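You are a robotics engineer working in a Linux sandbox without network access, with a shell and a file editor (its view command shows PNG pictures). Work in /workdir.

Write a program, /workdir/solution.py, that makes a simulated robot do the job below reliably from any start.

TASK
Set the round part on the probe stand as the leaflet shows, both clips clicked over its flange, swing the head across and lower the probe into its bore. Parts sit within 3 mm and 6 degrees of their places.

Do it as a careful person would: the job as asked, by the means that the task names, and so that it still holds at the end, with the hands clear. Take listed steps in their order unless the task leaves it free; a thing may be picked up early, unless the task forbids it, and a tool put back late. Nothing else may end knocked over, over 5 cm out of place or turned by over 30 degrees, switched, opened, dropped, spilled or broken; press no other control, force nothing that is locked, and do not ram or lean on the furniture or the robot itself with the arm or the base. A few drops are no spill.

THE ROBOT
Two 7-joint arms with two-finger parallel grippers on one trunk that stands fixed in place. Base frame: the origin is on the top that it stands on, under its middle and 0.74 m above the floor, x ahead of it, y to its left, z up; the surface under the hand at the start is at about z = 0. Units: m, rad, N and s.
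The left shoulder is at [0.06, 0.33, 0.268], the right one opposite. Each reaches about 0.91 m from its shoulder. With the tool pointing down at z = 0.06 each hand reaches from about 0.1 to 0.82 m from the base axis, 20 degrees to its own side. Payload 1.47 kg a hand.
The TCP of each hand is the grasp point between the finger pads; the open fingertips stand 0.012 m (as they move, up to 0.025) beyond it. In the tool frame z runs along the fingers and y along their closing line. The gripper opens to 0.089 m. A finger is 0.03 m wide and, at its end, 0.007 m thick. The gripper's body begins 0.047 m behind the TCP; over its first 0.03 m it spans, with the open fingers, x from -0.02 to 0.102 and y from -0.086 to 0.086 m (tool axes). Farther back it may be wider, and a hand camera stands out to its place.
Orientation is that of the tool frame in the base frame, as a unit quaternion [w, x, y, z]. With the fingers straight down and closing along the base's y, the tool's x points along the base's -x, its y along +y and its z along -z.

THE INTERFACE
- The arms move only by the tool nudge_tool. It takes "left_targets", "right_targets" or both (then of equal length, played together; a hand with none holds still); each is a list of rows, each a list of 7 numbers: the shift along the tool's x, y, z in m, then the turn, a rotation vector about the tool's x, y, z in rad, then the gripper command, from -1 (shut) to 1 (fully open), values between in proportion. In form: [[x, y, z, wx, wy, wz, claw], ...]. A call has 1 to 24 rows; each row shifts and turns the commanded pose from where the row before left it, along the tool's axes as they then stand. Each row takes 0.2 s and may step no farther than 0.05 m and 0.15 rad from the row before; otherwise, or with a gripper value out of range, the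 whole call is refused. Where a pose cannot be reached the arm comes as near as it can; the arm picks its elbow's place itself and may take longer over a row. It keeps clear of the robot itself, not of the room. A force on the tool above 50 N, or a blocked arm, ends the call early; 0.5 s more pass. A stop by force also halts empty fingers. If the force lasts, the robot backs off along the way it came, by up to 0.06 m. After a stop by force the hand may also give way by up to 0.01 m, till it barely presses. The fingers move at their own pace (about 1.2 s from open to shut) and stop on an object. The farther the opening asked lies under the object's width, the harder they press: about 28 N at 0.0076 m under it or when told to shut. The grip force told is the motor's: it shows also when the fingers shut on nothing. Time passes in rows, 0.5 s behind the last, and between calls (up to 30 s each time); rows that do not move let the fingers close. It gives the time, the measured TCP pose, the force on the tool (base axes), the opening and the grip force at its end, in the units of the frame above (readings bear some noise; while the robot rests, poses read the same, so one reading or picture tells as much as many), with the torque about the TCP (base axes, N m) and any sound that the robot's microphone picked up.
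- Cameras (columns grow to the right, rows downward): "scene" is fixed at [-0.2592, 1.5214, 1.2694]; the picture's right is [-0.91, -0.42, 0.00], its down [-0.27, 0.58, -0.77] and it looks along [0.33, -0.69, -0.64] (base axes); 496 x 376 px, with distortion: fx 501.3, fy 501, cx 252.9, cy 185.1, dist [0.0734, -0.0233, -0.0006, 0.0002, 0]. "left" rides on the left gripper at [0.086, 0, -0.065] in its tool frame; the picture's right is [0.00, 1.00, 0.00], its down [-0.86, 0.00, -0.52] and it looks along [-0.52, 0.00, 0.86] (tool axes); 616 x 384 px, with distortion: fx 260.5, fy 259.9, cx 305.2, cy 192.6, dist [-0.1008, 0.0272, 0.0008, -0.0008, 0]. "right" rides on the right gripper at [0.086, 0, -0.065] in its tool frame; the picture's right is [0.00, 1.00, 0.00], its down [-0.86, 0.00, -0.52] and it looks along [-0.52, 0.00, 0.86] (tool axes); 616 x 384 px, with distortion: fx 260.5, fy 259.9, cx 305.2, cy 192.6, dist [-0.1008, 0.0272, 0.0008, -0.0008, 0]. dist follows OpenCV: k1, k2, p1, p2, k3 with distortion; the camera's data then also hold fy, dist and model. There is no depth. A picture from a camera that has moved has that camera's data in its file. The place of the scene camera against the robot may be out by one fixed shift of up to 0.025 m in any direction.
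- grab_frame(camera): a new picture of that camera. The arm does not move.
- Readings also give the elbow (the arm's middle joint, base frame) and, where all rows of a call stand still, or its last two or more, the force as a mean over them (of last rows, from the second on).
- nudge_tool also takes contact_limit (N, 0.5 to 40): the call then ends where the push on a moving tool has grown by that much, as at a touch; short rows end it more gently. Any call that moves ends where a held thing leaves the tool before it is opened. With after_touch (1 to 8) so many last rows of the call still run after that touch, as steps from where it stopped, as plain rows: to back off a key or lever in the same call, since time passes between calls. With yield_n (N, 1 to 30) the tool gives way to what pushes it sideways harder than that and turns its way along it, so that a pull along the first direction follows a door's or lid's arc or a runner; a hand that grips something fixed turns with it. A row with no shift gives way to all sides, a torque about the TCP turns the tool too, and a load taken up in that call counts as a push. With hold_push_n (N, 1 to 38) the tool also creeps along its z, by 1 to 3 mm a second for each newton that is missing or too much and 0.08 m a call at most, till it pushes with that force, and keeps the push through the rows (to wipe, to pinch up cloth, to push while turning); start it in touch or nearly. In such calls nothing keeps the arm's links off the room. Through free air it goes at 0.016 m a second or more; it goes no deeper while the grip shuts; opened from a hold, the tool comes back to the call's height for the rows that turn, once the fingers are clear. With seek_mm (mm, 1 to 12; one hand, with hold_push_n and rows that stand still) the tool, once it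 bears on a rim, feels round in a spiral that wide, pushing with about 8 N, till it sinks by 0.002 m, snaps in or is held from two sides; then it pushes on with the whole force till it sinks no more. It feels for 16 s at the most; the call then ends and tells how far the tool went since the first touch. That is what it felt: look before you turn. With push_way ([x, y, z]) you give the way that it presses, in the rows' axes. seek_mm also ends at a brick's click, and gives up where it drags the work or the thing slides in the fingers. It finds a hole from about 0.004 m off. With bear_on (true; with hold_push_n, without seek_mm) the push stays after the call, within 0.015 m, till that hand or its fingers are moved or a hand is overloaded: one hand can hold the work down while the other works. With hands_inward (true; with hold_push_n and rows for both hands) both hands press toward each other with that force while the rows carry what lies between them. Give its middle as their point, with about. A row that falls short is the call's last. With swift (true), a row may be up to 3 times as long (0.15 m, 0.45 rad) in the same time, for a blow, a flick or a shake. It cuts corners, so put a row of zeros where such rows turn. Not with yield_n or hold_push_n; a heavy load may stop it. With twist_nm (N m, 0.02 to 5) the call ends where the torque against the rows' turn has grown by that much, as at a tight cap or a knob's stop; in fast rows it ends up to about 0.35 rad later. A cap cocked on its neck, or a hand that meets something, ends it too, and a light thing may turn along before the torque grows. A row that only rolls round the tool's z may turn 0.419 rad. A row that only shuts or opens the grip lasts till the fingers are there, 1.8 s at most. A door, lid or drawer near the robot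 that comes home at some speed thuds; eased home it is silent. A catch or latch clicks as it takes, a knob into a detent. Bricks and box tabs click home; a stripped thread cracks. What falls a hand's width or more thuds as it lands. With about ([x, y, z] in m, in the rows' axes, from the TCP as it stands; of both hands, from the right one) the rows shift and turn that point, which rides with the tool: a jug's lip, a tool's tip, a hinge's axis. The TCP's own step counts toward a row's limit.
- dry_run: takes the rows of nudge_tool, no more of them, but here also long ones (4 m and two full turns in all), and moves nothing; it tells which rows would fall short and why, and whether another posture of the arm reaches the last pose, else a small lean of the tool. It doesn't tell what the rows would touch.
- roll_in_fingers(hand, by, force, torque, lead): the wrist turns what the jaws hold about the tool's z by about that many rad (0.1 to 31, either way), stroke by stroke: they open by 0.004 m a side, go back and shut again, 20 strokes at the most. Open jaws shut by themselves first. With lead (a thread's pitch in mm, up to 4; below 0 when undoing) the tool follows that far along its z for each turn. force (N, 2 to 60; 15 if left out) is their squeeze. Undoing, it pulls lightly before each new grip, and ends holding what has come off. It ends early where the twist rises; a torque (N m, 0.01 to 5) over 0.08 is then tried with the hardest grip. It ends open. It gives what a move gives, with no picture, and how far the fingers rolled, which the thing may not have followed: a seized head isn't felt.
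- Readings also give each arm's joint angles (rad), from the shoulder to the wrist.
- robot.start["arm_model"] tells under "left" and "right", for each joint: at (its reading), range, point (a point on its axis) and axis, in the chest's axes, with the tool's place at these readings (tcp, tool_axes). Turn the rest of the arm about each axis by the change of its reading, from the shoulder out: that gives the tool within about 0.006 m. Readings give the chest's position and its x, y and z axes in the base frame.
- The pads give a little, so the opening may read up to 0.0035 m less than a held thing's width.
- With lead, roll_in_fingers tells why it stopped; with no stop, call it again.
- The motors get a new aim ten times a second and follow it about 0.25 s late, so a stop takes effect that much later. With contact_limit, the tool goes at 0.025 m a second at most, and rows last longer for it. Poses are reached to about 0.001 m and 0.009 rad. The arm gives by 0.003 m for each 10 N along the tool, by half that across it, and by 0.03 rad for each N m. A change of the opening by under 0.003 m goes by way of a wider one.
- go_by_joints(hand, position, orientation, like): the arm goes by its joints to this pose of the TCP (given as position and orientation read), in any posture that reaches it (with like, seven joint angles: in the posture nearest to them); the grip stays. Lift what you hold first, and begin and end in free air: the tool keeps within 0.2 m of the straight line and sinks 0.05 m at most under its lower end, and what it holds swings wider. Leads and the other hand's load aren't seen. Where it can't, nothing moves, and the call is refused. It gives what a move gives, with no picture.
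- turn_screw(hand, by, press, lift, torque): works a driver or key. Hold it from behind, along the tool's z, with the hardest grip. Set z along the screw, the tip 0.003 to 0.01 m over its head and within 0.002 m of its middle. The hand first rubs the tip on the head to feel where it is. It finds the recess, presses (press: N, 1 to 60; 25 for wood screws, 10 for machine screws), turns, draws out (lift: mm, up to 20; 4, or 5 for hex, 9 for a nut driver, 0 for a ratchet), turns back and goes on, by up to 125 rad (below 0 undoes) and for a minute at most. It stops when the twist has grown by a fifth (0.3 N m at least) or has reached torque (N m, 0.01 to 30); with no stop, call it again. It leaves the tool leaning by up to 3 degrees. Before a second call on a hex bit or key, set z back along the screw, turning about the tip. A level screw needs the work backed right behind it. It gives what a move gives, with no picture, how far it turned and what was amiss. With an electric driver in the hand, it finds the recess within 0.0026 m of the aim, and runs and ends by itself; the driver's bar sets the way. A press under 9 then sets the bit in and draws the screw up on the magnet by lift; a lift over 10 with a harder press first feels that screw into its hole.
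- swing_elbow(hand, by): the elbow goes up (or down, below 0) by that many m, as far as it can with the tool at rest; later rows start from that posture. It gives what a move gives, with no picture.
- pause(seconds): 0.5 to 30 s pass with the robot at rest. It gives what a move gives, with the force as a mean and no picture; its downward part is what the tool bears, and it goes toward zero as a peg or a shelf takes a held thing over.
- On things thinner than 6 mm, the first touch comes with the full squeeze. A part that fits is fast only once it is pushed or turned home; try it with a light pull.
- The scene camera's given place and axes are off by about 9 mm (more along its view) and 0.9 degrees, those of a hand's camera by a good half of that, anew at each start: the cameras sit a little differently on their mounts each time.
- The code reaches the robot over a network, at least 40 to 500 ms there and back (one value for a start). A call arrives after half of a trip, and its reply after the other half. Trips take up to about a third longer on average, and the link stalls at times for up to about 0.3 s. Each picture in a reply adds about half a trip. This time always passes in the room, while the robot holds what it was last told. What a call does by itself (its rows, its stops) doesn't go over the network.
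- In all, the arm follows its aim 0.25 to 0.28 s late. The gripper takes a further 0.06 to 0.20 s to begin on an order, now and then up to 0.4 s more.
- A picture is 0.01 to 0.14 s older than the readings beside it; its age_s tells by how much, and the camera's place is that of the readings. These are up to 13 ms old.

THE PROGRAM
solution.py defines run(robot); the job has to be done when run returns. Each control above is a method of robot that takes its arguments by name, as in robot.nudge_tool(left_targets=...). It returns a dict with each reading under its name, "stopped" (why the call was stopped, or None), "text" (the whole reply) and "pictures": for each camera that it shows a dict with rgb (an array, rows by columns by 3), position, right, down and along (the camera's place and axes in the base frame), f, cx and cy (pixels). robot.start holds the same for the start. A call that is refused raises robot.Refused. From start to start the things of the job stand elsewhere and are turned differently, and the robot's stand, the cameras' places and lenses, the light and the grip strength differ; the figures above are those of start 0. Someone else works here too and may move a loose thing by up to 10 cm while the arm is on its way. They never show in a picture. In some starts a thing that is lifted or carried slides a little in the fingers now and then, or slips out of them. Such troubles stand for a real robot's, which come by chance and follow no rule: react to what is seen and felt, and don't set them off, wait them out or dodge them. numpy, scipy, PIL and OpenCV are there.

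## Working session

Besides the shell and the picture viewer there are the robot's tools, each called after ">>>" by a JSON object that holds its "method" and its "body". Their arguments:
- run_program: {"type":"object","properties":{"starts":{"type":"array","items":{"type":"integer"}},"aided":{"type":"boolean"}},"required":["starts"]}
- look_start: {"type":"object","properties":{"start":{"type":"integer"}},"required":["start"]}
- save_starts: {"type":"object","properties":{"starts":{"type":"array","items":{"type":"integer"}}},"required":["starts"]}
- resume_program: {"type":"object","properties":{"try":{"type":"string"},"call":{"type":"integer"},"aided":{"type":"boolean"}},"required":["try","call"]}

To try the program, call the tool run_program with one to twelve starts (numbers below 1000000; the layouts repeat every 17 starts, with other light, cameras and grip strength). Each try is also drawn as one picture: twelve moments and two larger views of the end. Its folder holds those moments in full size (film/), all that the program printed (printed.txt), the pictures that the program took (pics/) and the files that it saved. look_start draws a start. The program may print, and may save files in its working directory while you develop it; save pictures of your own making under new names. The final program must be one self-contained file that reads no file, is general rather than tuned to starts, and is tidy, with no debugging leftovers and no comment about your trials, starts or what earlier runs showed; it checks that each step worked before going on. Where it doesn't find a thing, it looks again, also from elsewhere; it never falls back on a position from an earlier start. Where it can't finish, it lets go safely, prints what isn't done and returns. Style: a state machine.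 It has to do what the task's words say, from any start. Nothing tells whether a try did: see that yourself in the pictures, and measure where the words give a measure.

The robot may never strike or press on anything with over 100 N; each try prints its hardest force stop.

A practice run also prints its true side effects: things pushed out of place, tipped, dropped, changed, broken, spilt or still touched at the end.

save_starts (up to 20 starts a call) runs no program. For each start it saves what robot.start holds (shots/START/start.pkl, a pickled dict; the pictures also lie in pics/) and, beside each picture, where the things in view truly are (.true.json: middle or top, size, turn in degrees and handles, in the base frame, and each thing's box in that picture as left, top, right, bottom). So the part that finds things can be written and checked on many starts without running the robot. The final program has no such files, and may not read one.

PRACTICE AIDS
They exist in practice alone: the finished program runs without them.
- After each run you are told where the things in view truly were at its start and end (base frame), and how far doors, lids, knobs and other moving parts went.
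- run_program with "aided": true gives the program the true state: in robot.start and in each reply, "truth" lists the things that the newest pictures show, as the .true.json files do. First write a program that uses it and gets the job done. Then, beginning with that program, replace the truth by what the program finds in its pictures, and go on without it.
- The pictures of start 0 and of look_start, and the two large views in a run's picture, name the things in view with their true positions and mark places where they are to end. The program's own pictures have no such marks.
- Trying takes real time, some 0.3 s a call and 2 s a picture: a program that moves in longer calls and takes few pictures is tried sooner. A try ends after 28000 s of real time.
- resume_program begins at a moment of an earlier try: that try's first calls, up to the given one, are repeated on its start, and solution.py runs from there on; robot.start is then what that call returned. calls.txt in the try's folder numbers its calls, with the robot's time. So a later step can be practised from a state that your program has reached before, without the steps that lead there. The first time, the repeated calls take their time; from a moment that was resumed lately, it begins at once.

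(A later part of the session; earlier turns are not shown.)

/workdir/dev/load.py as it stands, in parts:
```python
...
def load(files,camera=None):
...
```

```bash
cd /workdir; cat dev/hook.py dev/trace.py dev/off.py dev/events.py dev/show.py
```

```text
# ---- development hook
import pickle,time
np.set_printoptions(precision=3,suppress=True,linewidth=190)
DESC=1
def describe(t):
    R=t.pose[:3,:3]; return f"{t.kind.name} q{t.quality:.2f} mid {(t.middle*1e3).round(1)} tilt {np.arccos(R[2,2].clip(-1,1))/DEG:.1f} axis {heading(R[:,2])/DEG:.0f} x {heading(R[:,0])/DEG:.0f}/{np.arcsin(R[2,0].clip(-1,1))/DEG:.0f}"
class Proxy:
    def __init__(s,robot):
        s._r=robot; s.start=robot.start; s.state=robot.start; s.n=0; s.calls=0; s.log=open('log.txt','w'); s.raw=open('raw.pkl','wb'); s.truth=robot.start.get('truth')
    def __getattr__(s,name):
        f=getattr(s._r,name)
        if name=='Refused': return f
        def call(**kw):
            try: r=f(**kw); s.calls+=1
            except s._r.Refused as e: print(s.calls,name,'REFUSED',e,np.round(kw.get('like',0),2),file=s.log); raise
            if name!='grab_frame': pickle.dump((s.calls,name,kw,{k:v for k,v in r.items() if k.startswith('left') or k in('t','text')}),s.raw); s.raw.flush()
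            if name=='grab_frame':
                p=dict(r['pictures'][kw['camera']]); p['rgb']=cv2.imencode('.png',p['rgb'][:,:,::-1])[1]; s.truth=r.get('truth')
                pickle.dump(dict(pic=p,state={k:v for k,v in s.state.items() if k not in('pictures','truth')},truth=r.get('truth')),open(f'v{s.n:03d}.pkl','wb')); print(f'{s.calls} PIC v{s.n:03d}',file=s.log); s.n+=1
            elif 'left_position' in r:
                s.state=r; notes=[l for l in r['text'].split('\n') if l and not re.match(r't:|stops so far|right|chest|left joints|left_(position|orientation|contact_force|torque|finger_gap|gripper_force|joint angles|elbow|mean force)',l)]
                if name=='go_by_joints' and kw['hand']=='left':
                    dq=np.abs(np.array(kw['like'])-r['left_joint angles']).max(); notes.append(np.round(r['left_joint angles'],1))
                    if dq>0.2: notes+=['POSTURE',np.round(kw['like'],1)]
                rows=kw.get('left_targets'); what=name if rows is None else f"nudge{len(rows)} {(np.sum(rows,0)[:3]*1e3).round(1)} c{rows[-1][6]:.2f} "+str({k:(np.round(v,2).tolist()) for k,v in kw.items() if k!='left_targets'} or '')
                print(s.calls,f"t{r['t']}",what,'->',(np.array(r['left_position'])*1e3).round(1),'F',r['left_contact_force'],'gap',round(r['left_finger_gap']*1e3,1),r['left_gripper_force'],*[n.replace('(left hand): the force on the tool changed by as much as was asked; the commanded pose now lies on the row\'s line, as far along as the tool got','touch') if isinstance(n,str) else n for n in notes],file=s.log)
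            s.log.flush(); return r
        return call
    def note(s,*a): print('#',*[round(float(x),2) if isinstance(x,np.floating) else x for x in a],file=s.log); s.log.flush()

KINDS={k.name:k for k in (STAND,HEAD,HOLDER,GLASS,PART,PIN,CLIP)}
MMDEG=np.array([1e3]*3+[1/DEG]*3)
lean=lambda a: round(np.arccos(-a.grip[2,2].clip(-1,1))/DEG)
_see=Fitter.see_load
def _see_load(s,guess):
    out=_see(s,guess); m=shift(s.thing.kind.shape.middle); d=out@m; g=guess@m
    s.lookout.robot.note('load',((d[:3,3]-g[:3,3])*1e3).round(1),(g[:3,:3]@difference(g,d)[3:]/DEG).round(1)); return out
Fitter.see_load=_see_load
_wi=Fitter.work_in
def _work_in(s,seat,hi):
    h=lambda: round((s.held_pose[2,3]-seat.pose[2,3])*1e3,1); h0=h()
    try: _wi(s,seat,hi)
    finally: s.lookout.robot.note('height',h0,'->',h(),'lim',round(hi*1e3,1),'off',((s.arm.pose[:2,3]-s.access.grip[:2,3])*1e3).round(1))
Fitter.work_in=_work_in
class TracedJob(Job):
    def step(s,state):
        r=s.lookout.robot; t0=time.process_time(); name=state.__name__
        if name in('choose','inspect','plan','swing','lower','check','review','search') and s.stand and not s.fitter.thing: s.save(name)
        r.note('STATE',name,'call',r.calls); s.seen=None
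        try: nxt=state()
        except Setback as e: r.note('SETBACK',e); raise
        finally:
            if s.seen and name=='check': r.note('check',s.seat.name,round(s.seen.quality,2),(difference(s.seat.nearest(s.seen.pose),s.seen.pose)*MMDEG).round(1))
            elif s.seen and name!='review': r.note('head',round(s.seen.quality,2),(difference(s.head_pose(0),s.seen.pose)*MMDEG).round(1)[[5,2]],'now',(np.array(s.head_state())*[1/DEG,1e3]).round(1))
            if time.process_time()-t0>15: r.note('cpu',round(time.process_time()-t0))
        if name in('find_stand','search'):
            r.note('cam',(difference(np.eye(4),s.lookout.camera.correction)*1e3).round(1),'stand',(s.stand.pose[:3,3]*1e3).round(1))
            for t in s.world.things[4:]:
                if name=='find_stand' or t in s.loose(s.seat.kind): r.note('   ',describe(t))
        if name in('inspect',): r.note('   ',describe(s.target))
        if name=='inspect_holder': r.note('   ',*map(describe,s.loose(HOLDER)))
        if name=='plan' and nxt==s.pick: t=s.transfer; r.note('plan',t.goal.name,(t.goal.pose[:2,3]*1e3).round(),round(t.cost,1),'lean',lean(t.pick),lean(t.put),'width',round(t.pick.width*1e3,1),'lift',(t.pick.lift*1e3).round(),'at',(inverse(t.pick.hold)[:3,3]*1e3).round(1))
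        return nxt
    def save(s,name):
        c=s.lookout.camera; T=s.world.things; ix=lambda t:T.index(t) if t in T else None
        pickle.dump(dict(state=name,cam=(c.correction,c.gains,c.table_green),things=[(t.kind.name,t.pose,t.quality,t.troubles) for t in T[2:]],heights=s.world.clutter.heights.astype(np.float32),
            seats=[ix(x.thing) for x in s.seats],target=ix(s.target),joints=s.arm.joints,opening=s.arm.opening,last_seen=s.last_seen,start=s.start),open(f's{s.lookout.robot.calls:03d}.pkl','wb'))
    def restore(s,d):
        c=s.lookout.camera; c.correction,c.gains,c.table_green=d['cam']; T=s.world.things
        T+=[Thing(KINDS[n],p,q,k) for n,p,q,k in d['things']]; s.world.clutter.heights=d['heights']; s.world.clutter.rebuild()
        s.stand,s.head=T[2:4]; s.seats=leaflet(s.stand.pose)
        for x,k in zip(s.seats,d['seats']): x.thing=T[k] if k else None
        s.target=T[d['target']] if d['target'] else None; s.seat=next((x for x in s.seats if not x.thing),None); s.arm.opening=d['opening']; s.last_seen=d['last_seen']
        return getattr(s,d['state'])
def begin(robot,resume=None):
    d=None
    if resume:
        d=pickle.load(open(f'/workdir/runs/{resume[0]}/s{resume[1]:03d}.pkl','rb'))
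        robot.start={**d['start'],**{k:v for k,v in robot.start.items() if k!='pictures'}}
    p=Proxy(robot); job=TracedJob(p)
    job.start={k:v for k,v in robot.start.items() if k!='pictures'}; job.start['pictures']={'left':{**robot.start['pictures']['left'],'rgb':np.zeros(robot.start['pictures']['left']['rgb'].shape[:2]+(0,),np.uint8)}}
    if d: p.calls=resume[1]
    return job,(job.restore(d) if d else None)
RESUME=None
def run(robot):
    t0=time.time(); job,state=begin(robot,RESUME); job.run(state); print('real',round(time.time()-t0),'cpu',round(time.process_time()),'seated',sum(x.thing is not None for x in job.seats))
exec(open('/workdir/dev/load.py').read())
_d=describe
exec(open('/workdir/dev/trace.py').read())
class Fake:
    class Refused(Exception): pass
    calls=0
    def note(s,*a): print('#',*[round(float(x),2) if isinstance(x,np.floating) else x for x in a])
def offline(run,call):
    d=pickle.load(open(f'/workdir/runs/{run}/s{call:03d}.pkl','rb')); r=Fake(); r.start=dict(d['start'])
    job=TracedJob(r); job.restore(d); setq(job,d['joints']); return job
def setq(job,q):
    T=KIN.frames(q)[0,6]; job.arm.reply={**job.arm.reply,'left_joint angles':q,'left_position':T[:3,3],'left_orientation':np.roll(Rotation.from_matrix(T[:3,:3]).as_quat(),1)}
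def pics(run,ks,job): return load([f'/workdir/runs/{run}/v{k:03d}.pkl' for k in ks],job.lookout.camera)
def last(run,i=-1): return int(sorted(glob.glob(f'/workdir/runs/{run}/s[0-9]*.pkl'))[i][-7:-4])
SURVEYS=[r.split('/')[-1] for r in sorted(glob.glob('/workdir/runs/02[12]_*')) if glob.glob(r+'/s0*.pkl')]
def truthof(P,name):
    L={}
    for p in P:
        for t in (p.truth['things'] if isinstance(p.truth,dict) else p.truth or []):
            if t['name']==name: L[tuple(np.round(t['centre'][:2],2))]=t
    return list(L.values())
def layout(k):
    d=pickle.load(open(f'/workdir/lay/s{k:03d}.pkl','rb')); r=Fake(); r.start=dict(d['start'])
    job=TracedJob(r); job.restore(d); setq(job,np.array([-.5,-.5,.1,2.2,0,1.4,1.])); return job
LAYOUTS=[int(f[-7:-4]) for f in sorted(glob.glob('/workdir/lay/s*.pkl'))]

def raw(run):
    f=open(f'/workdir/runs/{run}/raw.pkl','rb'); out={}
    try:
        while True: c=pickle.load(f); out[c[0]]=c[1:]
    except EOFError: return out
def poseof(r):
    T=shift(r['left_position']); T[:3,:3]=Rotation.from_quat(np.roll(r['left_orientation'],-1)).as_matrix(); return T
exec(open('/workdir/dev/off.py').read())
def events(run,state):
    """(call at start of state, [picture numbers], following # lines)"""
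    out=[]; cur=None
    for l in open(f'/workdir/runs/{run}/log.txt'):
        m=re.match(r'# STATE (\w+) call (\d+)',l)
        if m: cur=[int(m[2]),[],[],None] if m[1]==state else None; out+=[cur] if cur else []; (out and out[-1][3] is None and not cur) and out[-1].__setitem__(3,(m[1],int(m[2])))
        elif cur and ' PIC v' in l: cur[1].append(int(l.split('v')[-1]))
        elif cur and l[0]=='#': cur[2].append(l.strip())
    return out
RUNS=[r.split('/')[-1] for r in sorted(glob.glob('/workdir/runs/02[79]_*'))]
import sys; exec(open('/workdir/dev/load.py').read())
run=sys.argv[1]; n=int(sys.argv[2]); ims=[]
for k in sys.argv[3:]:
    d=pickle.load(open(f'/workdir/runs/{run}/v{int(k):03d}.pkl','rb')); im=cv2.imdecode(d['pic']['rgb'],1); cv2.putText(im,k,(5,20),0,0.7,(0,0,255),2); ims.append(im)
sheet(ims,n)
```

```bash
cd /workdir; W=230 ./lg 034_start51 | awk '/plan the table \[366/{p=1} p{print; n++} n>32{exit}'; cat dev/load.py
```

```text
# plan the table [366. 199.] 10.7 lean 28 28 width 37.0 lift [24. 14. 48.] at [12. 18.5 21.2]
# STATE pick call 212
213 t351.7 nudge1 [0. 0. 0.] c0.01 -> [180.1 381. 91.6] F [-0.4, -0.1, -0.1] gap 45.5 0.1
214 t353.4 go -> [182.5 383.9 78. ] F [0.4, -0.8, 0.7] gap 45.5 0.1 [-0.7 -0.5 0.3 3. 0.2 1.2 -0.1]
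215 PIC v049
216 t357.2 nudge12 [-2.3 0. 55. ] c0.01 {lim4.0} -> [158.5 368.6 30.7] F [0.1, -0.8, 0.5] gap 45.5 0.1
217 t358.8 nudge1 [0. 0. 0.] c-1.00 -> [158.6 368.7 30.7] F [-0.7, -0.1, -0.1] gap 0.0 21.3
# SETBACK the fingers did not close on the centring pin
# STATE recover call 217
218 t360.3 nudge1 [0. 0. 0.] c0.01 -> [158.6 368.7 30.6] F [-0.5, -1.2, 0.4] gap 45.3 0.1
219 t363.5 nudge9 [ 2.3 -0. -55. ] c0.01 {lim13.0} -> [182.3 382.9 78.6] F [-0.2, -0.2, -0.6] gap 45.3 0.0
# STATE choose call 219
# STATE inspect_holder call 219
220 t365.2 go -> [272.9 341. 142.5] F [-0.4, 0.3, 0.4] gap 45.3 0.0 [-0.2 -0.7 0.1 2.9 0.1 1.1 0.1]
221 t366.9 nudge1 [0. 0. 0.] c1.00 -> [272.7 341.1 142.3] F [0.1, -0.5, 0.0] gap 88.1 0.1
222 PIC v050
223 t368.9 go -> [258.1 323.3 121.7] F [-0.9, -0.3, 0.6] gap 88.1 0.0 [-0. -0.6 0.2 2.8 -0.1 1.2 0.8]
224 t370.5 go -> [250.2 304.7 108.5] F [-0.1, -0.4, -0.6] gap 88.1 0.1 [ 0.2 -0.4 0.4 2.8 -0.2 1.2 1.4]
225 t372.1 go -> [247.3 278. 97.7] F [0.4, -0.5, 0.6] gap 88.1 0.1 [ 0.3 -0.3 0.5 2.8 -0.4 1.2 2.1]
226 t373.7 go -> [241.8 239.2 85. ] F [0.2, 0.6, 0.0] gap 88.1 0.1 [ 0.5 -0.1 0.6 2.7 -0.5 1.2 2.8]
227 PIC v051
228 t376.0 go -> [217.2 326.8 101.2] F [0.1, -0.1, 0.2] gap 88.1 0.0 [-0.1 -0.5 0.4 2.9 -0. 1.2 1.9]
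229 t377.9 go -> [260.4 369.1 138.4] F [0.2, 0.1, 0.0] gap 88.1 0.0 [-0.7 -0.9 0.2 3. 0.5 1.2 1. ]
230 PIC v052
# holder q0.73 mid [267.9 339.4 10. ] tilt 0.0 axis 0 x 0/0
# STATE inspect call 230
231 t380.3 go -> [218.5 329.3 97. ] F [0.6, -0.4, -0.1] gap 88.1 0.0 [-0.6 -0.6 0.8 2.9 0.3 1.2 1.8]
232 t382.1 go -> [187. 266. 78.3] F [-0.6, 0.7, 1.1] gap 88.1 0.2 [-0.4 -0.4 1.5 2.7 0. 1.3 2.6]
233 PIC v053
234 t385.0 go -> [153.7 231.2 103.5] F [0.5, -0.4, -0.1] gap 88.1 0.1 [-0.2 -0.2 0.5 2.8 0.4 1.5 2.6]
235 t387.0 go -> [227.8 235.8 141.9] F [1.1, 0.8, -0.9] gap 88.1 0.1 [-0.2 0. -0.4 2.8 0.8 1.6 2.6]
236 t388.4 go -> [244.1 324.3 116.8] F [-0.3, 0.2, 0.2] gap 88.1 0.1 [-0.1 0.3 -0.9 2.7 0.8 1.7 2.6]
237 t390.0 go -> [131.6 474.6 78.3] F [0.2, -0.3, -0.3] gap 88.1 0.0 [ 0.1 0.8 -1.5 2.6 0.7 1.7 2.8]
import glob,pickle,time,sys
for _f in sorted(glob.glob('/workdir/src/*.py')): exec(compile(open(_f).read(),_f,'exec'))
np.set_printoptions(precision=3,suppress=True,linewidth=190)
S0=_S=pickle.load(open('/workdir/shots/0/start.pkl','rb'))
KIN=Kinematics(_S['arm_model']['left'],_S['chest position'])
def load(files,camera=None):
    out=[]
    for f in files:
        d=pickle.load(open(f,"rb"))
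        if d["pic"]["rgb"].ndim<3: d["pic"]["rgb"]=cv2.imdecode(d["pic"]["rgb"],1)[:,:,::-1].copy()
        st=d['state']; camera=camera or Camera(d['pic'])
        T=shift(st['left_position']); T[:3,:3]=Rotation.from_quat(np.roll(st['left_orientation'],-1)).as_matrix()
        fs=finger_spheres(st['left_finger_gap']); c,r=KIN.link_spheres(KIN.frames(np.array(st['left_joint angles'])))
        p=Picture(camera,d['pic'],np.vstack([np.c_[apply(T,fs[:,:3]),fs[:,3]],np.c_[c[0],r]])); p.name=f.split('/')[-1][:-4]; p.tool=T; p.truth=d.get('truth'); p.state=st; out.append(p)
    return out
def describe(t):
    R=t.pose[:3,:3]; return f"{t.kind.name} q{t.quality:.2f} mid {(t.middle*1e3).round(1)} tilt {np.arccos(R[2,2].clip(-1,1))/DEG:.1f} axis {heading(R[:,2])/DEG:.0f} x {heading(R[:,0])/DEG:.0f}/{np.arcsin(R[2,0].clip(-1,1))/DEG:.0f}"
def draw(p,things,scale=2,around=None,half=50):
    im=cv2.resize(p.rgb[:,:,::-1].astype(np.uint8),None,fx=scale,fy=scale,interpolation=cv2.INTER_CUBIC)
    for t in things:
        pts,n,seen,ok=p.edges(t.kind,t.pose,2.5)
        for uv,o in zip(p.project(apply(t.pose,pts)),ok): cv2.circle(im,tuple(((uv+.5)*scale*16-8).astype(int).tolist()),12,(255,255,0) if o else (255,0,255),-1,cv2.LINE_AA,4)
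    if around is not None:
        c=((p.project(around).clip(-999,1999)+.5)*scale).astype(int); h=half*scale
        im=cv2.getRectSubPix(im,(2*h,2*h),(float(c[0]),float(c[1])))
    return im
def sheet(ims,n,out='/workdir/pics/a.png'):
    h=max(i.shape[0] for i in ims);w=max(i.shape[1] for i in ims)
    ims=[cv2.copyMakeBorder(i,0,h-i.shape[0],0,w-i.shape[1],0) for i in ims]
    while len(ims)%n: ims.append(ims[0]*0)
    cv2.imwrite(out,np.vstack([np.hstack(ims[i:i+n]) for i in range(0,len(ims),n)]))
def loadrun(run):
    P=load(sorted(glob.glob(f'/workdir/runs/{run}/v*.pkl'))); cam=P[0].camera; cam.learn_table(P[:4])
    cam.correction,sp=pickle.load(open(f'/workdir/runs/{run}/calib.pkl','rb')); return P,Thing(STAND,sp)
```

```bash
cd /workdir; cat src/e_motion.py | sed -n 1,175p
```

```text
# ---------------------------------------------------------------- moving

class Arm:
    """One arm as the interface offers it."""

    def __init__(self, robot, side):
        self.robot, self.side, self.reply = robot, side, robot.start
        self.kinematics = Kinematics(robot.start["arm_model"][side], robot.start["chest position"])
        self.aim, self.opening, self.sounds = self.pose, FULL_GAP, []

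    def reading(self, name):
        return np.array(self.reply[f"{self.side}_{name}"])

    @property
    def pose(self):
        pose = shift(self.reading("position"))
        pose[:3, :3] = Rotation.from_quat(np.roll(self.reading("orientation"), -1)).as_matrix()
        return pose

    @property
    def joints(self):
        return self.reading("joint angles")

    @property
    def gap(self):
        return float(self.reading("finger_gap"))

    def jump(self, joints):
        """Go to a posture by the joints; tells whether the controller took the move."""
        pose = self.kinematics.frames(joints)[0, 6]
        try:
            self.reply = self.robot.go_by_joints(
                hand=self.side, position=pose[:3, 3].tolist(), like=joints.tolist(),
                orientation=np.roll(Rotation.from_matrix(pose[:3, :3]).as_quat(), 1).tolist())
        except self.robot.Refused:
            return False
        self.aim = pose
        if self.reply["stopped"]:
            self.aim = self.pose
            raise Setback(f"the arm stopped on its way ({self.reply['stopped']})")
        return True

    def nudge(self, steps, **options):
        """Play up to 24 rows; tells whether they ran to their end."""
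        claw = min(2 * self.opening / FULL_GAP - 1, 1.0)
        rows = [[*map(float, step), float(claw)] for step in steps]
        self.reply = self.robot.nudge_tool(**{f"{self.side}_targets": rows}, **options)
        self.sounds += re.findall(r"\b(snap|pop|click)\b", "".join(re.findall("heard:.*", self.reply["text"])))
        for step in steps:
            self.aim = self.aim @ motion(step)
        miss = difference(self.aim, self.pose)
        ended_early = (self.reply["stopped"] or "out of reach" in self.reply["text"]
                       or length(miss[:3]) > 8 * MM or length(miss[3:]) > 0.06)
        if ended_early or options.keys() - {"contact_limit"}:
            self.aim = self.pose
        return not ended_early

    def follow(self, poses, **options):
        """Go through some poses, one a row; tells whether the last was reached."""
        steps = list(map(difference, [self.aim, *poses], poses))
        return all(self.nudge(steps[k:k + 24], **options) for k in range(0, len(steps), 24))

    def slide(self, pose, pace=0.015, **options):
        """Go straight to a pose by at most pace a row, slowing down toward it; tells whether it was reached."""
        whole = difference(self.aim, pose)
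        count = int(2 * max(length(whole[:3]) / pace, length(whole[3:]) / min(6 * pace, 0.14))) + 2
        return self.follow(self.aim @ motion(whole * (1 - np.linspace(1, 0, count + 1)[1:, None] ** 2)), **options)

    def press(self, force, **options):
        """Push straight down until the force is there."""
        self.nudge(np.zeros((8, 6)), hold_push_n=force, push_way=(-self.aim[2, :3]).tolist(), **options)

    def grip(self, opening):
        if opening != self.opening:
            self.opening = opening
            self.nudge(np.zeros((1, 6)))


class Pilot:
    """Takes the arm through the known world without touching anything."""

    def __init__(self, arm, world):
        self.arm, self.kinematics, self.world = arm, arm.kinematics, world
        self.random = np.random.default_rng(0)

    def link_rooms(self, frames, hand):
        """The links' room in the world, and the robot's room to itself (2 x N)."""
        centres, radii = self.kinematics.link_spheres(frames)
        centres, radii = centres[:, self.kinematics.owner > 1], radii[self.kinematics.owner > 1]
        return (np.minimum(self.world.room_round(centres, radii), (centres[..., 2] - radii).min(1)),
                self.kinematics.self_room(frames, hand))

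    def rooms(self, joints, hand):
        """The hand's room among the things and over the table, and the links' two rooms (N x 4)."""
        frames = self.kinematics.frames(joints)
        return np.stack([self.world.clearance(frames[:, 6], hand), lowest(frames[:, 6], hand),
                         *self.link_rooms(frames, hand)], 1)

    def is_natural(self, joints):
        """Postures with the elbow up and not far back: only these does the controller take as they are given."""
        return ((np.abs(joints[:, 2]) < 1.7) & (joints[:, 1] > -0.9) & (joints[:, 1] < 1.2)
                & (self.kinematics.slack(joints) > 0.04))

    def postures(self, pose, hand):
        """The postures that reach a pose with the links clear, and how awkward each is."""
        joints = self.kinematics.postures(pose)
        joints = joints[self.is_natural(joints)]
        if len(joints) == 0:
            return joints, np.zeros(0)
        frames = self.kinematics.frames(joints)
        in_world, own = self.link_rooms(frames, hand)
        room = np.minimum(in_world - 0.012, 5 * own)
        cost = (2 * (0.565 - frames[:, 2, 2, 3]) + 0.004 / (np.clip(room, 0, 0.04) + 0.004) + 1.5 * ramp(own, 0.012, 0)
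                + 0.08 / np.minimum(self.kinematics.slack(joints), 0.5) + 0.1 * joints[:, 2] ** 2
                + 0.04 / (np.minimum(np.abs(joints[:, 5]), 0.5) + 0.02) + 3.5 * ramp(np.abs(joints[:, 4]), 1.3, 2.2) - 0.3)
        return joints[room > 0], cost[room > 0]

    def posture(self, poses, hand):
        """The best posture at the first pose from which the arm can slide through the others: (cost, joints) or None.

        A posture near the present one is preferred, the more so with a load.
        """
        onward = totals = None
        for pose in poses[::-1]:
            joints, costs = self.postures(pose, hand)
            if len(joints) == 0:
                return None
            costs = costs / len(poses)
            if onward is not None:
                change = np.abs(joints[:, None] - onward).max(2)
                costs += (totals + np.where(change < 0.6, change / len(poses), np.inf)).min(1)
            onward, totals = joints, costs
        totals += (0.02 if self.arm.opening else 0.08) * np.square(onward - self.arm.joints).sum(1)
        return (totals.min(), onward[totals.argmin()]) if np.isfinite(totals.min()) else None

    def take_leg(self, stop):
        """Go to a posture by the joints or, where that is refused, by short rows.  Long legs would not keep to the line."""
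        change = np.abs(self.arm.joints - stop).max()
        if change > 1.1:
            return False
        poses = self.kinematics.frames(np.linspace(self.arm.joints, stop, 25))[:, 6]
        tool = poses[:, :3, 3]
        strays = length(tool - np.linspace(tool[0], tool[-1], 25)).max() > 0.14
        if not strays and tool[:, 2].min() > min(tool[0, 2], tool[-1, 2]) - 0.03 and self.arm.jump(stop):
            return True
        if change > 0.5:
            return False
        if not self.arm.follow(poses[2::2], contact_limit=10):
            raise NoWay("the arm is held up on its route")
        return True

    def travel(self, goal, hand):
        """Go to a posture leg by leg, each checked again from where the arm truly is."""
        route = Route(self, goal, hand)
        for _ in range(90):
            stop = route.stops[0]
            if not self.take_leg(stop):
                route.stops.insert(0, (self.arm.joints + stop) / 2)
                continue
            route.stops.pop(0)
            if not route.stops:
                return
            if np.abs(self.arm.joints - stop).max() > 0.04 and not route.goes_on_from(self.arm.joints):
                route = Route(self, goal, hand)
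        raise NoWay("the arm does not keep to its route")


class Route:
    """Stops from the arm's posture to a goal: a tree of clear legs grows from each end until the two meet.

    The four kinds of room (see Pilot.rooms) each have a berth.  Near an end that is tighter, less will do.
    """
```

```bash
cd /workdir; python dev/show.py 034_start51 2 46 47 48 49 53 54; python - <<'E'
import pickle,glob
for k in (48,49,50,53,54,55,56,57,58,59,60):
    d=pickle.load(open(f'/workdir/runs/034_start51/v{k:03d}.pkl','rb'))
    t=d['truth']; t=t['things'] if isinstance(t,dict) else t
    print(k,[(x['name'],x['centre']) for x in t if x['name'] in('centring pin',)])
print(t[0])
E
```

```text
48 [('centring pin', [0.238, 0.543, 0.047]), ('centring pin', [0.299, 0.518, 0.047]), ('centring pin', [0.16, 0.37, 0.006])]
49 [('centring pin', [0.238, 0.543, 0.047]), ('centring pin', [0.299, 0.518, 0.047]), ('centring pin', [0.16, 0.37, 0.006])]
50 [('centring pin', [0.238, 0.543, 0.047]), ('centring pin', [0.299, 0.518, 0.047]), ('centring pin', [0.092, 0.346, 0.006])]
53 [('centring pin', [0.238, 0.543, 0.047]), ('centring pin', [0.299, 0.518, 0.047]), ('centring pin', [0.092, 0.346, 0.006])]
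54 [('centring pin', [0.238, 0.543, 0.047]), ('centring pin', [0.299, 0.518, 0.047]), ('centring pin', [0.092, 0.346, 0.006])]
55 [('centring pin', [0.238, 0.543, 0.047]), ('centring pin', [0.299, 0.518, 0.047]), ('centring pin', [0.092, 0.346, 0.006])]
56 [('centring pin', [0.238, 0.543, 0.047]), ('centring pin', [0.299, 0.518, 0.047]), ('centring pin', [0.092, 0.346, 0.006])]
57 [('centring pin', [0.238, 0.543, 0.047]), ('centring pin', [0.299, 0.518, 0.047]), ('centring pin', [0.092, 0.346, 0.006])]
58 [('centring pin', [0.238, 0.543, 0.047]), ('centring pin', [0.299, 0.518, 0.047]), ('centring pin', [0.092, 0.346, 0.006])]
59 [('centring pin', [0.238, 0.543, 0.047]), ('centring pin', [0.299, 0.518, 0.047]), ('centring pin', [0.092, 0.346, 0.006])]
60 [('centring pin', [0.238, 0.543, 0.047]), ('centring pin', [0.299, 0.518, 0.047]), ('centring pin', [0.092, 0.346, 0.006])]
{'name': 'glass insert', 'centre': [0.263, 0.518, 0.042], 'size': [0.052, 0.052, 0.014], 'yaw': -15.0, 'tilt': 0, 'foot_top_z': [0.035, 0.049]}
```

View /workdir/pics/a.png

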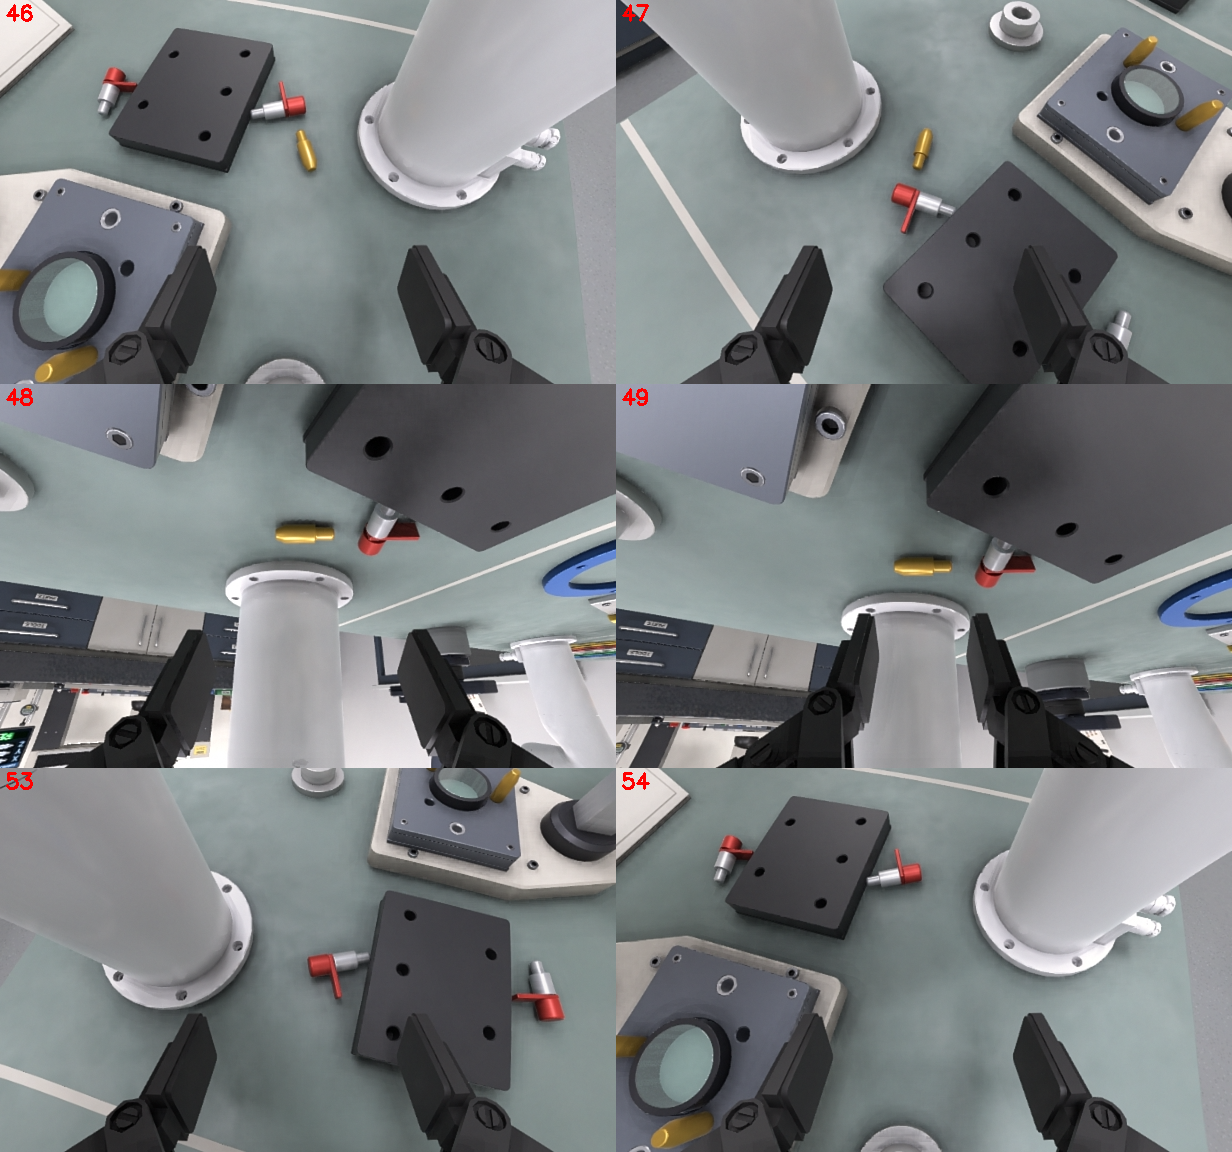

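```bash
cd /workdir; sed -n 1,62p src/b_arm.py; grep -A6 -E '^# plan.*width (37|48)\.0' runs/0[23]*/log.txt | grep -E 'plan|gap|SETBACK' | grep -E 'plan|c-1.00 ->|SETBACK' | cut -c1-200 | head -20; grep -h -A40 'STATE inspect call' runs/02[79]*/log.txt runs/034*/log.txt | grep -oE '^#     (clip|centring pin|glass insert|round part) q[0-9.]+' | awk '{q=$NF; $NF=""; a[$0]=a[$0]" "substr(q,4)} END{for(k in a) print k, a[k]}'
```

```text
# ---------------------------------------------------------------- the robot's build

FULL_GAP = 0.0888
PAD_HALF_WIDTH, PAD_LENGTH, PAD_THICKNESS = 0.015, 0.038, 0.007
UPPER_ARM, FOREARM, WRIST = (0.0525, 0, 0.293), (-0.0775, 0, 0.3425), (-0.076, 0, 0.247)
HAND_BODY = spheres(((14, -42, -57), (14, 42, -57), 14, 5), ((-14, -42, -57), (-14, 42, -57), 14, 5),
                    ((0, -24, -85), (0, 24, -85), 32, 3), ((0, -16, -120), (0, 16, -120), 36, 2),
                    ((-45, 0, -90), (-45, 0, -106), 20, 2), ((92, 0, -78), (92, 0, -78), 23, 1),
                    ((70, 0, -100), (50, 0, -113), 12, 2))
LINKS = {1: spheres(((0, 10, 0), (0, -75, 0), 47, 3), ((0, -80, 50), (0, -75, 105), 42, 2),
                    ((0, -35, 120), (0, 0, 125), 45, 2), ((0, 0, 165), (0, 0, 200), 45, 2)),
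         2: spheres(((-35, -12, -60), (0, -35, 0), 45, 3)),
         3: spheres(((0, 10, 0), (0, 80, 0), 43, 3), ((-25, 75, 35), (-70, 65, 100), 40, 3),
                    ((-77, 20, 120), (-77, 0, 185), 40, 3)),
         4: spheres(((0, 10, -135), (0, 60, -85), 35, 3), ((0, 65, -45), (0, 65, 0), 34, 2)),
         5: spheres(((0, 25, 0), (0, -40, 0), 37, 3), ((-38, -20, 0), (-38, -20, 35), 36, 2),
                    ((-76, 0, -3), (-76, 0, 95), 40, 4))}
PEDESTAL = Shape(Round((0, 12), 64), Round((12, 270), (46, 52)), Box((-85, -25, 10), (-40, 25, 50)))
GUARD, GUARD_RADIUS = spheres(((17, 0, 55), (17, 0, 55), 70, 1), ((8, 0, 137), (8, 0, 137), 63, 1)), 0.066
MAST = Shape(Round((0, 110), 52), Box((-145, -35, 85), (85, 35, 125)), Box((-70, -20, 120), (20, 20, 330)),
             Box((-120, -20, 330), (-30, 20, 540)), Box((-180, -20, 540), (-80, 20, 800)))


def fingertip(gap):
    """How far the fingertips stand beyond the TCP: the fingers swing on parallel links."""
    return np.sqrt(0.055 ** 2 - (gap / 2 - 0.0089) ** 2) - 0.030


def finger_spheres(gap, fine=False):
    """Both fingers with their knuckles; the fine model follows the pads to about a millimetre."""
    y, z = gap / 2 / MM, fingertip(gap) / MM
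    chains = [((-7, y + 11, z - 43), (7, y + 11, z - 43), 10, 2),
              ((0, y + 26, z - 58), (0, 50 + 0.62 * y, z - 72), 13, 2)]
    if fine:
        chains += [((-12, y + 3.5, z - back), (12, y + 3.5, z - back), 3.5, 7) for back in (3.5, 8, 13, 19, 26, 33)]
        chains += [((-14, y + out, z - 1), (14, y + out, z - 1), 1, 7) for out in (1, 6)]
        chains += [((x, y + 9, z - 9), (x, y + 9, z - 30), 4, 4) for x in (-5, 5)]
    else:
        chains += [((x, y + 5, z - 7), (x, y + 5, z - 27), 9, 3) for x in (-8, 8)]
    one = spheres(*chains)
    return np.vstack([one, one * [1, -1, 1, 1]])


def hand_spheres(gap):
    return np.vstack([HAND_BODY, finger_spheres(gap)])


class Kinematics:
    """One arm: seven joints that turn in turn about z and y when it stands straight up."""

    def __init__(self, model, chest):
        self.shoulder = np.array(model["point"][0]) + chest
        self.sense = np.where(np.arange(7) % 2, 1, np.sign(model["axis"][0][2]))
        self.low, self.high = np.array(model["range"]).T
        self.base = shift(self.shoulder * [1, 1, 0])
        self.owner = np.concatenate([np.full(len(s), joint) for joint, s in LINKS.items()])

    def frames(self, joints):
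        """The frames of the first six links and of the tool (N x 7 x 4 x 4)."""
        joints = np.atleast_2d(joints) * self.sense
        offsets = {0: self.shoulder, 2: UPPER_ARM, 4: FOREARM, 6: WRIST}
runs/029_start34/log.txt:# plan the table [389. 210.] 8.8 lean 26 26 width 37.0 lift [-0.  0. 45.] at [ 9.  18.5 21.2]
runs/034_start51/log.txt:# plan the table [366. 199.] 10.7 lean 28 28 width 37.0 lift [24. 14. 48.] at [12.  18.5 21.2]
# clip   71 69 61 55 57 46 54 61 61 64 60 55 69 61 68 58 62 57 53 55 52 69 62 64 56 66 74 63 68 67 65 66 67 61 71 60 61 60 61 57 65 62 68 60 66 61
# centring pin   86 90 84 84 87 73 78 86 88 84 82 86 71 77 72 75 77 72 75 77 72 75 86 85 76 75 78 68 77 73 77 76 75 78 80 74 79 82 80 35 41 38 38 36 35 87 87 86 80 78 81 79 81 80 68 69 69 87 88 88
# glass insert   86 93 77 78 72 72 72 70 81 89 77 87 79 70 67 86
# round part   70 89 89 89 88 76 76 74 91 74 85 77 77 73 78
```

```bash
cd /workdir; W=200 ./lg 029_start34 | awk '/width 37/{p=1} p{print; n++} n>22{exit}' | grep -v STATE; sed -n 62,132p src/b_arm.py | grep -A22 'def hand_room'
```

```text
# plan the table [389. 210.] 8.8 lean 26 26 width 37.0 lift [-0. 0. 45.] at [ 9. 18.5 21.2]
141 t253.6 nudge1 [0. 0. 0.] c0.01 -> [176.9 387.2 92. ] F [-0.1, 0.7, -0.8] gap 44.7 0.0
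142 t255.1 go -> [161.4 371.5 74.1] F [1.4, 0.9, -0.9] gap 44.7 0.1 [ 0.2 -0.9 -0.8 3. -0.5 1.3 0.5]
143 PIC v038
144 t258.4 nudge10 [19.6 0. 40.5] c0.01 {lim4.0} -> [160.7 372. 29.2] F [0.8, -0.8, -0.2] gap 44.7 0.0
145 t259.8 nudge1 [0. 0. 0.] c-1.00 -> [160.8 372. 29.2] F [-0.1, -0.2, 0.4] gap 36.6 20.9
146 PIC v039
# load [-0.1 -0.1 -0. ] [ 0. -0.1 -0. ]
147 t262.9 nudge7 [-19.6 -0. -40.5] c-1.00 {lim13.0} -> [161. 371.6 73.5] F [-0.3, -0.4, 0.1] gap 36.6 20.8
148 t264.4 go -> [266.4 320.2 147.8] F [-0.3, -0.4, -0.3] gap 36.6 21.1 [ 0.4 -0.6 -0.7 2.7 0. 1.3 0.6]
149 t265.9 go -> [372.5 216.7 74.5] F [0.1, -0.7, -0.3] gap 36.6 21.0 [ 0.8 -0.1 -0.7 2.6 0.6 0.8 0.9]
150 PIC v040
# load [ 0.2 -0. 0.6] [ 0. -0.1 0. ]
151 t267.4 nudge2 [ 0. -0. -0.] c-1.00 {lim4.0} -> [372.4 216.6 74.2] F [0.1, -0.2, -0.5] gap 36.6 20.9
152 t269.9 nudge7 [17.4 0. 36. ] c-1.00 {lim4.0} -> [372.3 217.6 33.3] F [-0.4, -0.3, -0.4] gap 36.6 20.9
153 t271.4 nudge5 [2.6 0.3 7.1] c-1.00 {lim4.0} -> [372.9 215.8 29.2] F [0.2, 0.5, 0.0] gap 36.6 20.4 stopped in row 4 touch
154 t273.0 nudge1 [0. 0. 0.] c-0.03 -> [372.9 215.9 29.2] F [0.6, -0.6, 0.4] gap 43.2 0.1
155 t275.7 nudge7 [-19.7 -0. -40.5] c-0.03 {lim13.0} -> [372.4 216.9 74.6] F [-0.2, 0.6, -0.8] gap 43.2 0.0
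156 t277.2 go -> [359.6 207.2 93.8] F [0.2, 0.4, -0.4] gap 43.2 0.0 [ 0.5 -0.2 -0.2 2.6 0.1 0.8 0.8]
157 t278.9 nudge1 [0. 0. 0.] c1.00 -> [359.7 207.4 93.7] F [0.0, -0.2, 0.0] gap 88.9 0.0
    def hand_room(self, poses, hand):
        """Room to spare between the hand and the zone round the pedestal that the controller keeps it out of."""
        centres = apply(poses, hand[:, :3]) - self.base[:3, 3]
        bulges = length(centres[..., None, :] - GUARD[:, :3]) - GUARD[:, 3]
        return (np.minimum(bulges.min(-1), length(centres[..., :2]) - GUARD_RADIUS) - hand[:, 3]).min(-1)

    def self_room(self, frames, hand):
        """Room to spare between the outer end of the arm and its own pedestal and upper links."""
        centres, radii = self.link_spheres(frames)
        wrist = self.owner >= 4
        room = np.minimum(self.hand_room(frames[:, 6], hand), self.pedestal_room(centres[:, wrist], radii[wrist] + 0.028))
        centres = np.concatenate([centres, apply(frames[:, 6], hand[:, :3])], 1)
        radii = np.concatenate([radii, hand[:, 3]])
        owner = np.concatenate([self.owner, np.full(len(hand), 6)])
        for first, second in ((owner <= 2, owner >= 4), (owner == 3, owner == 6)):
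            a, b = centres[:, first], centres[:, second]
            square = (a * a).sum(-1)[:, :, None] + (b * b).sum(-1)[:, None] - 2 * a @ b.transpose(0, 2, 1)
            room = np.minimum(room, (np.sqrt(square) - radii[first, None] - radii[second]).min((1, 2)) - 0.03)
        return room
```

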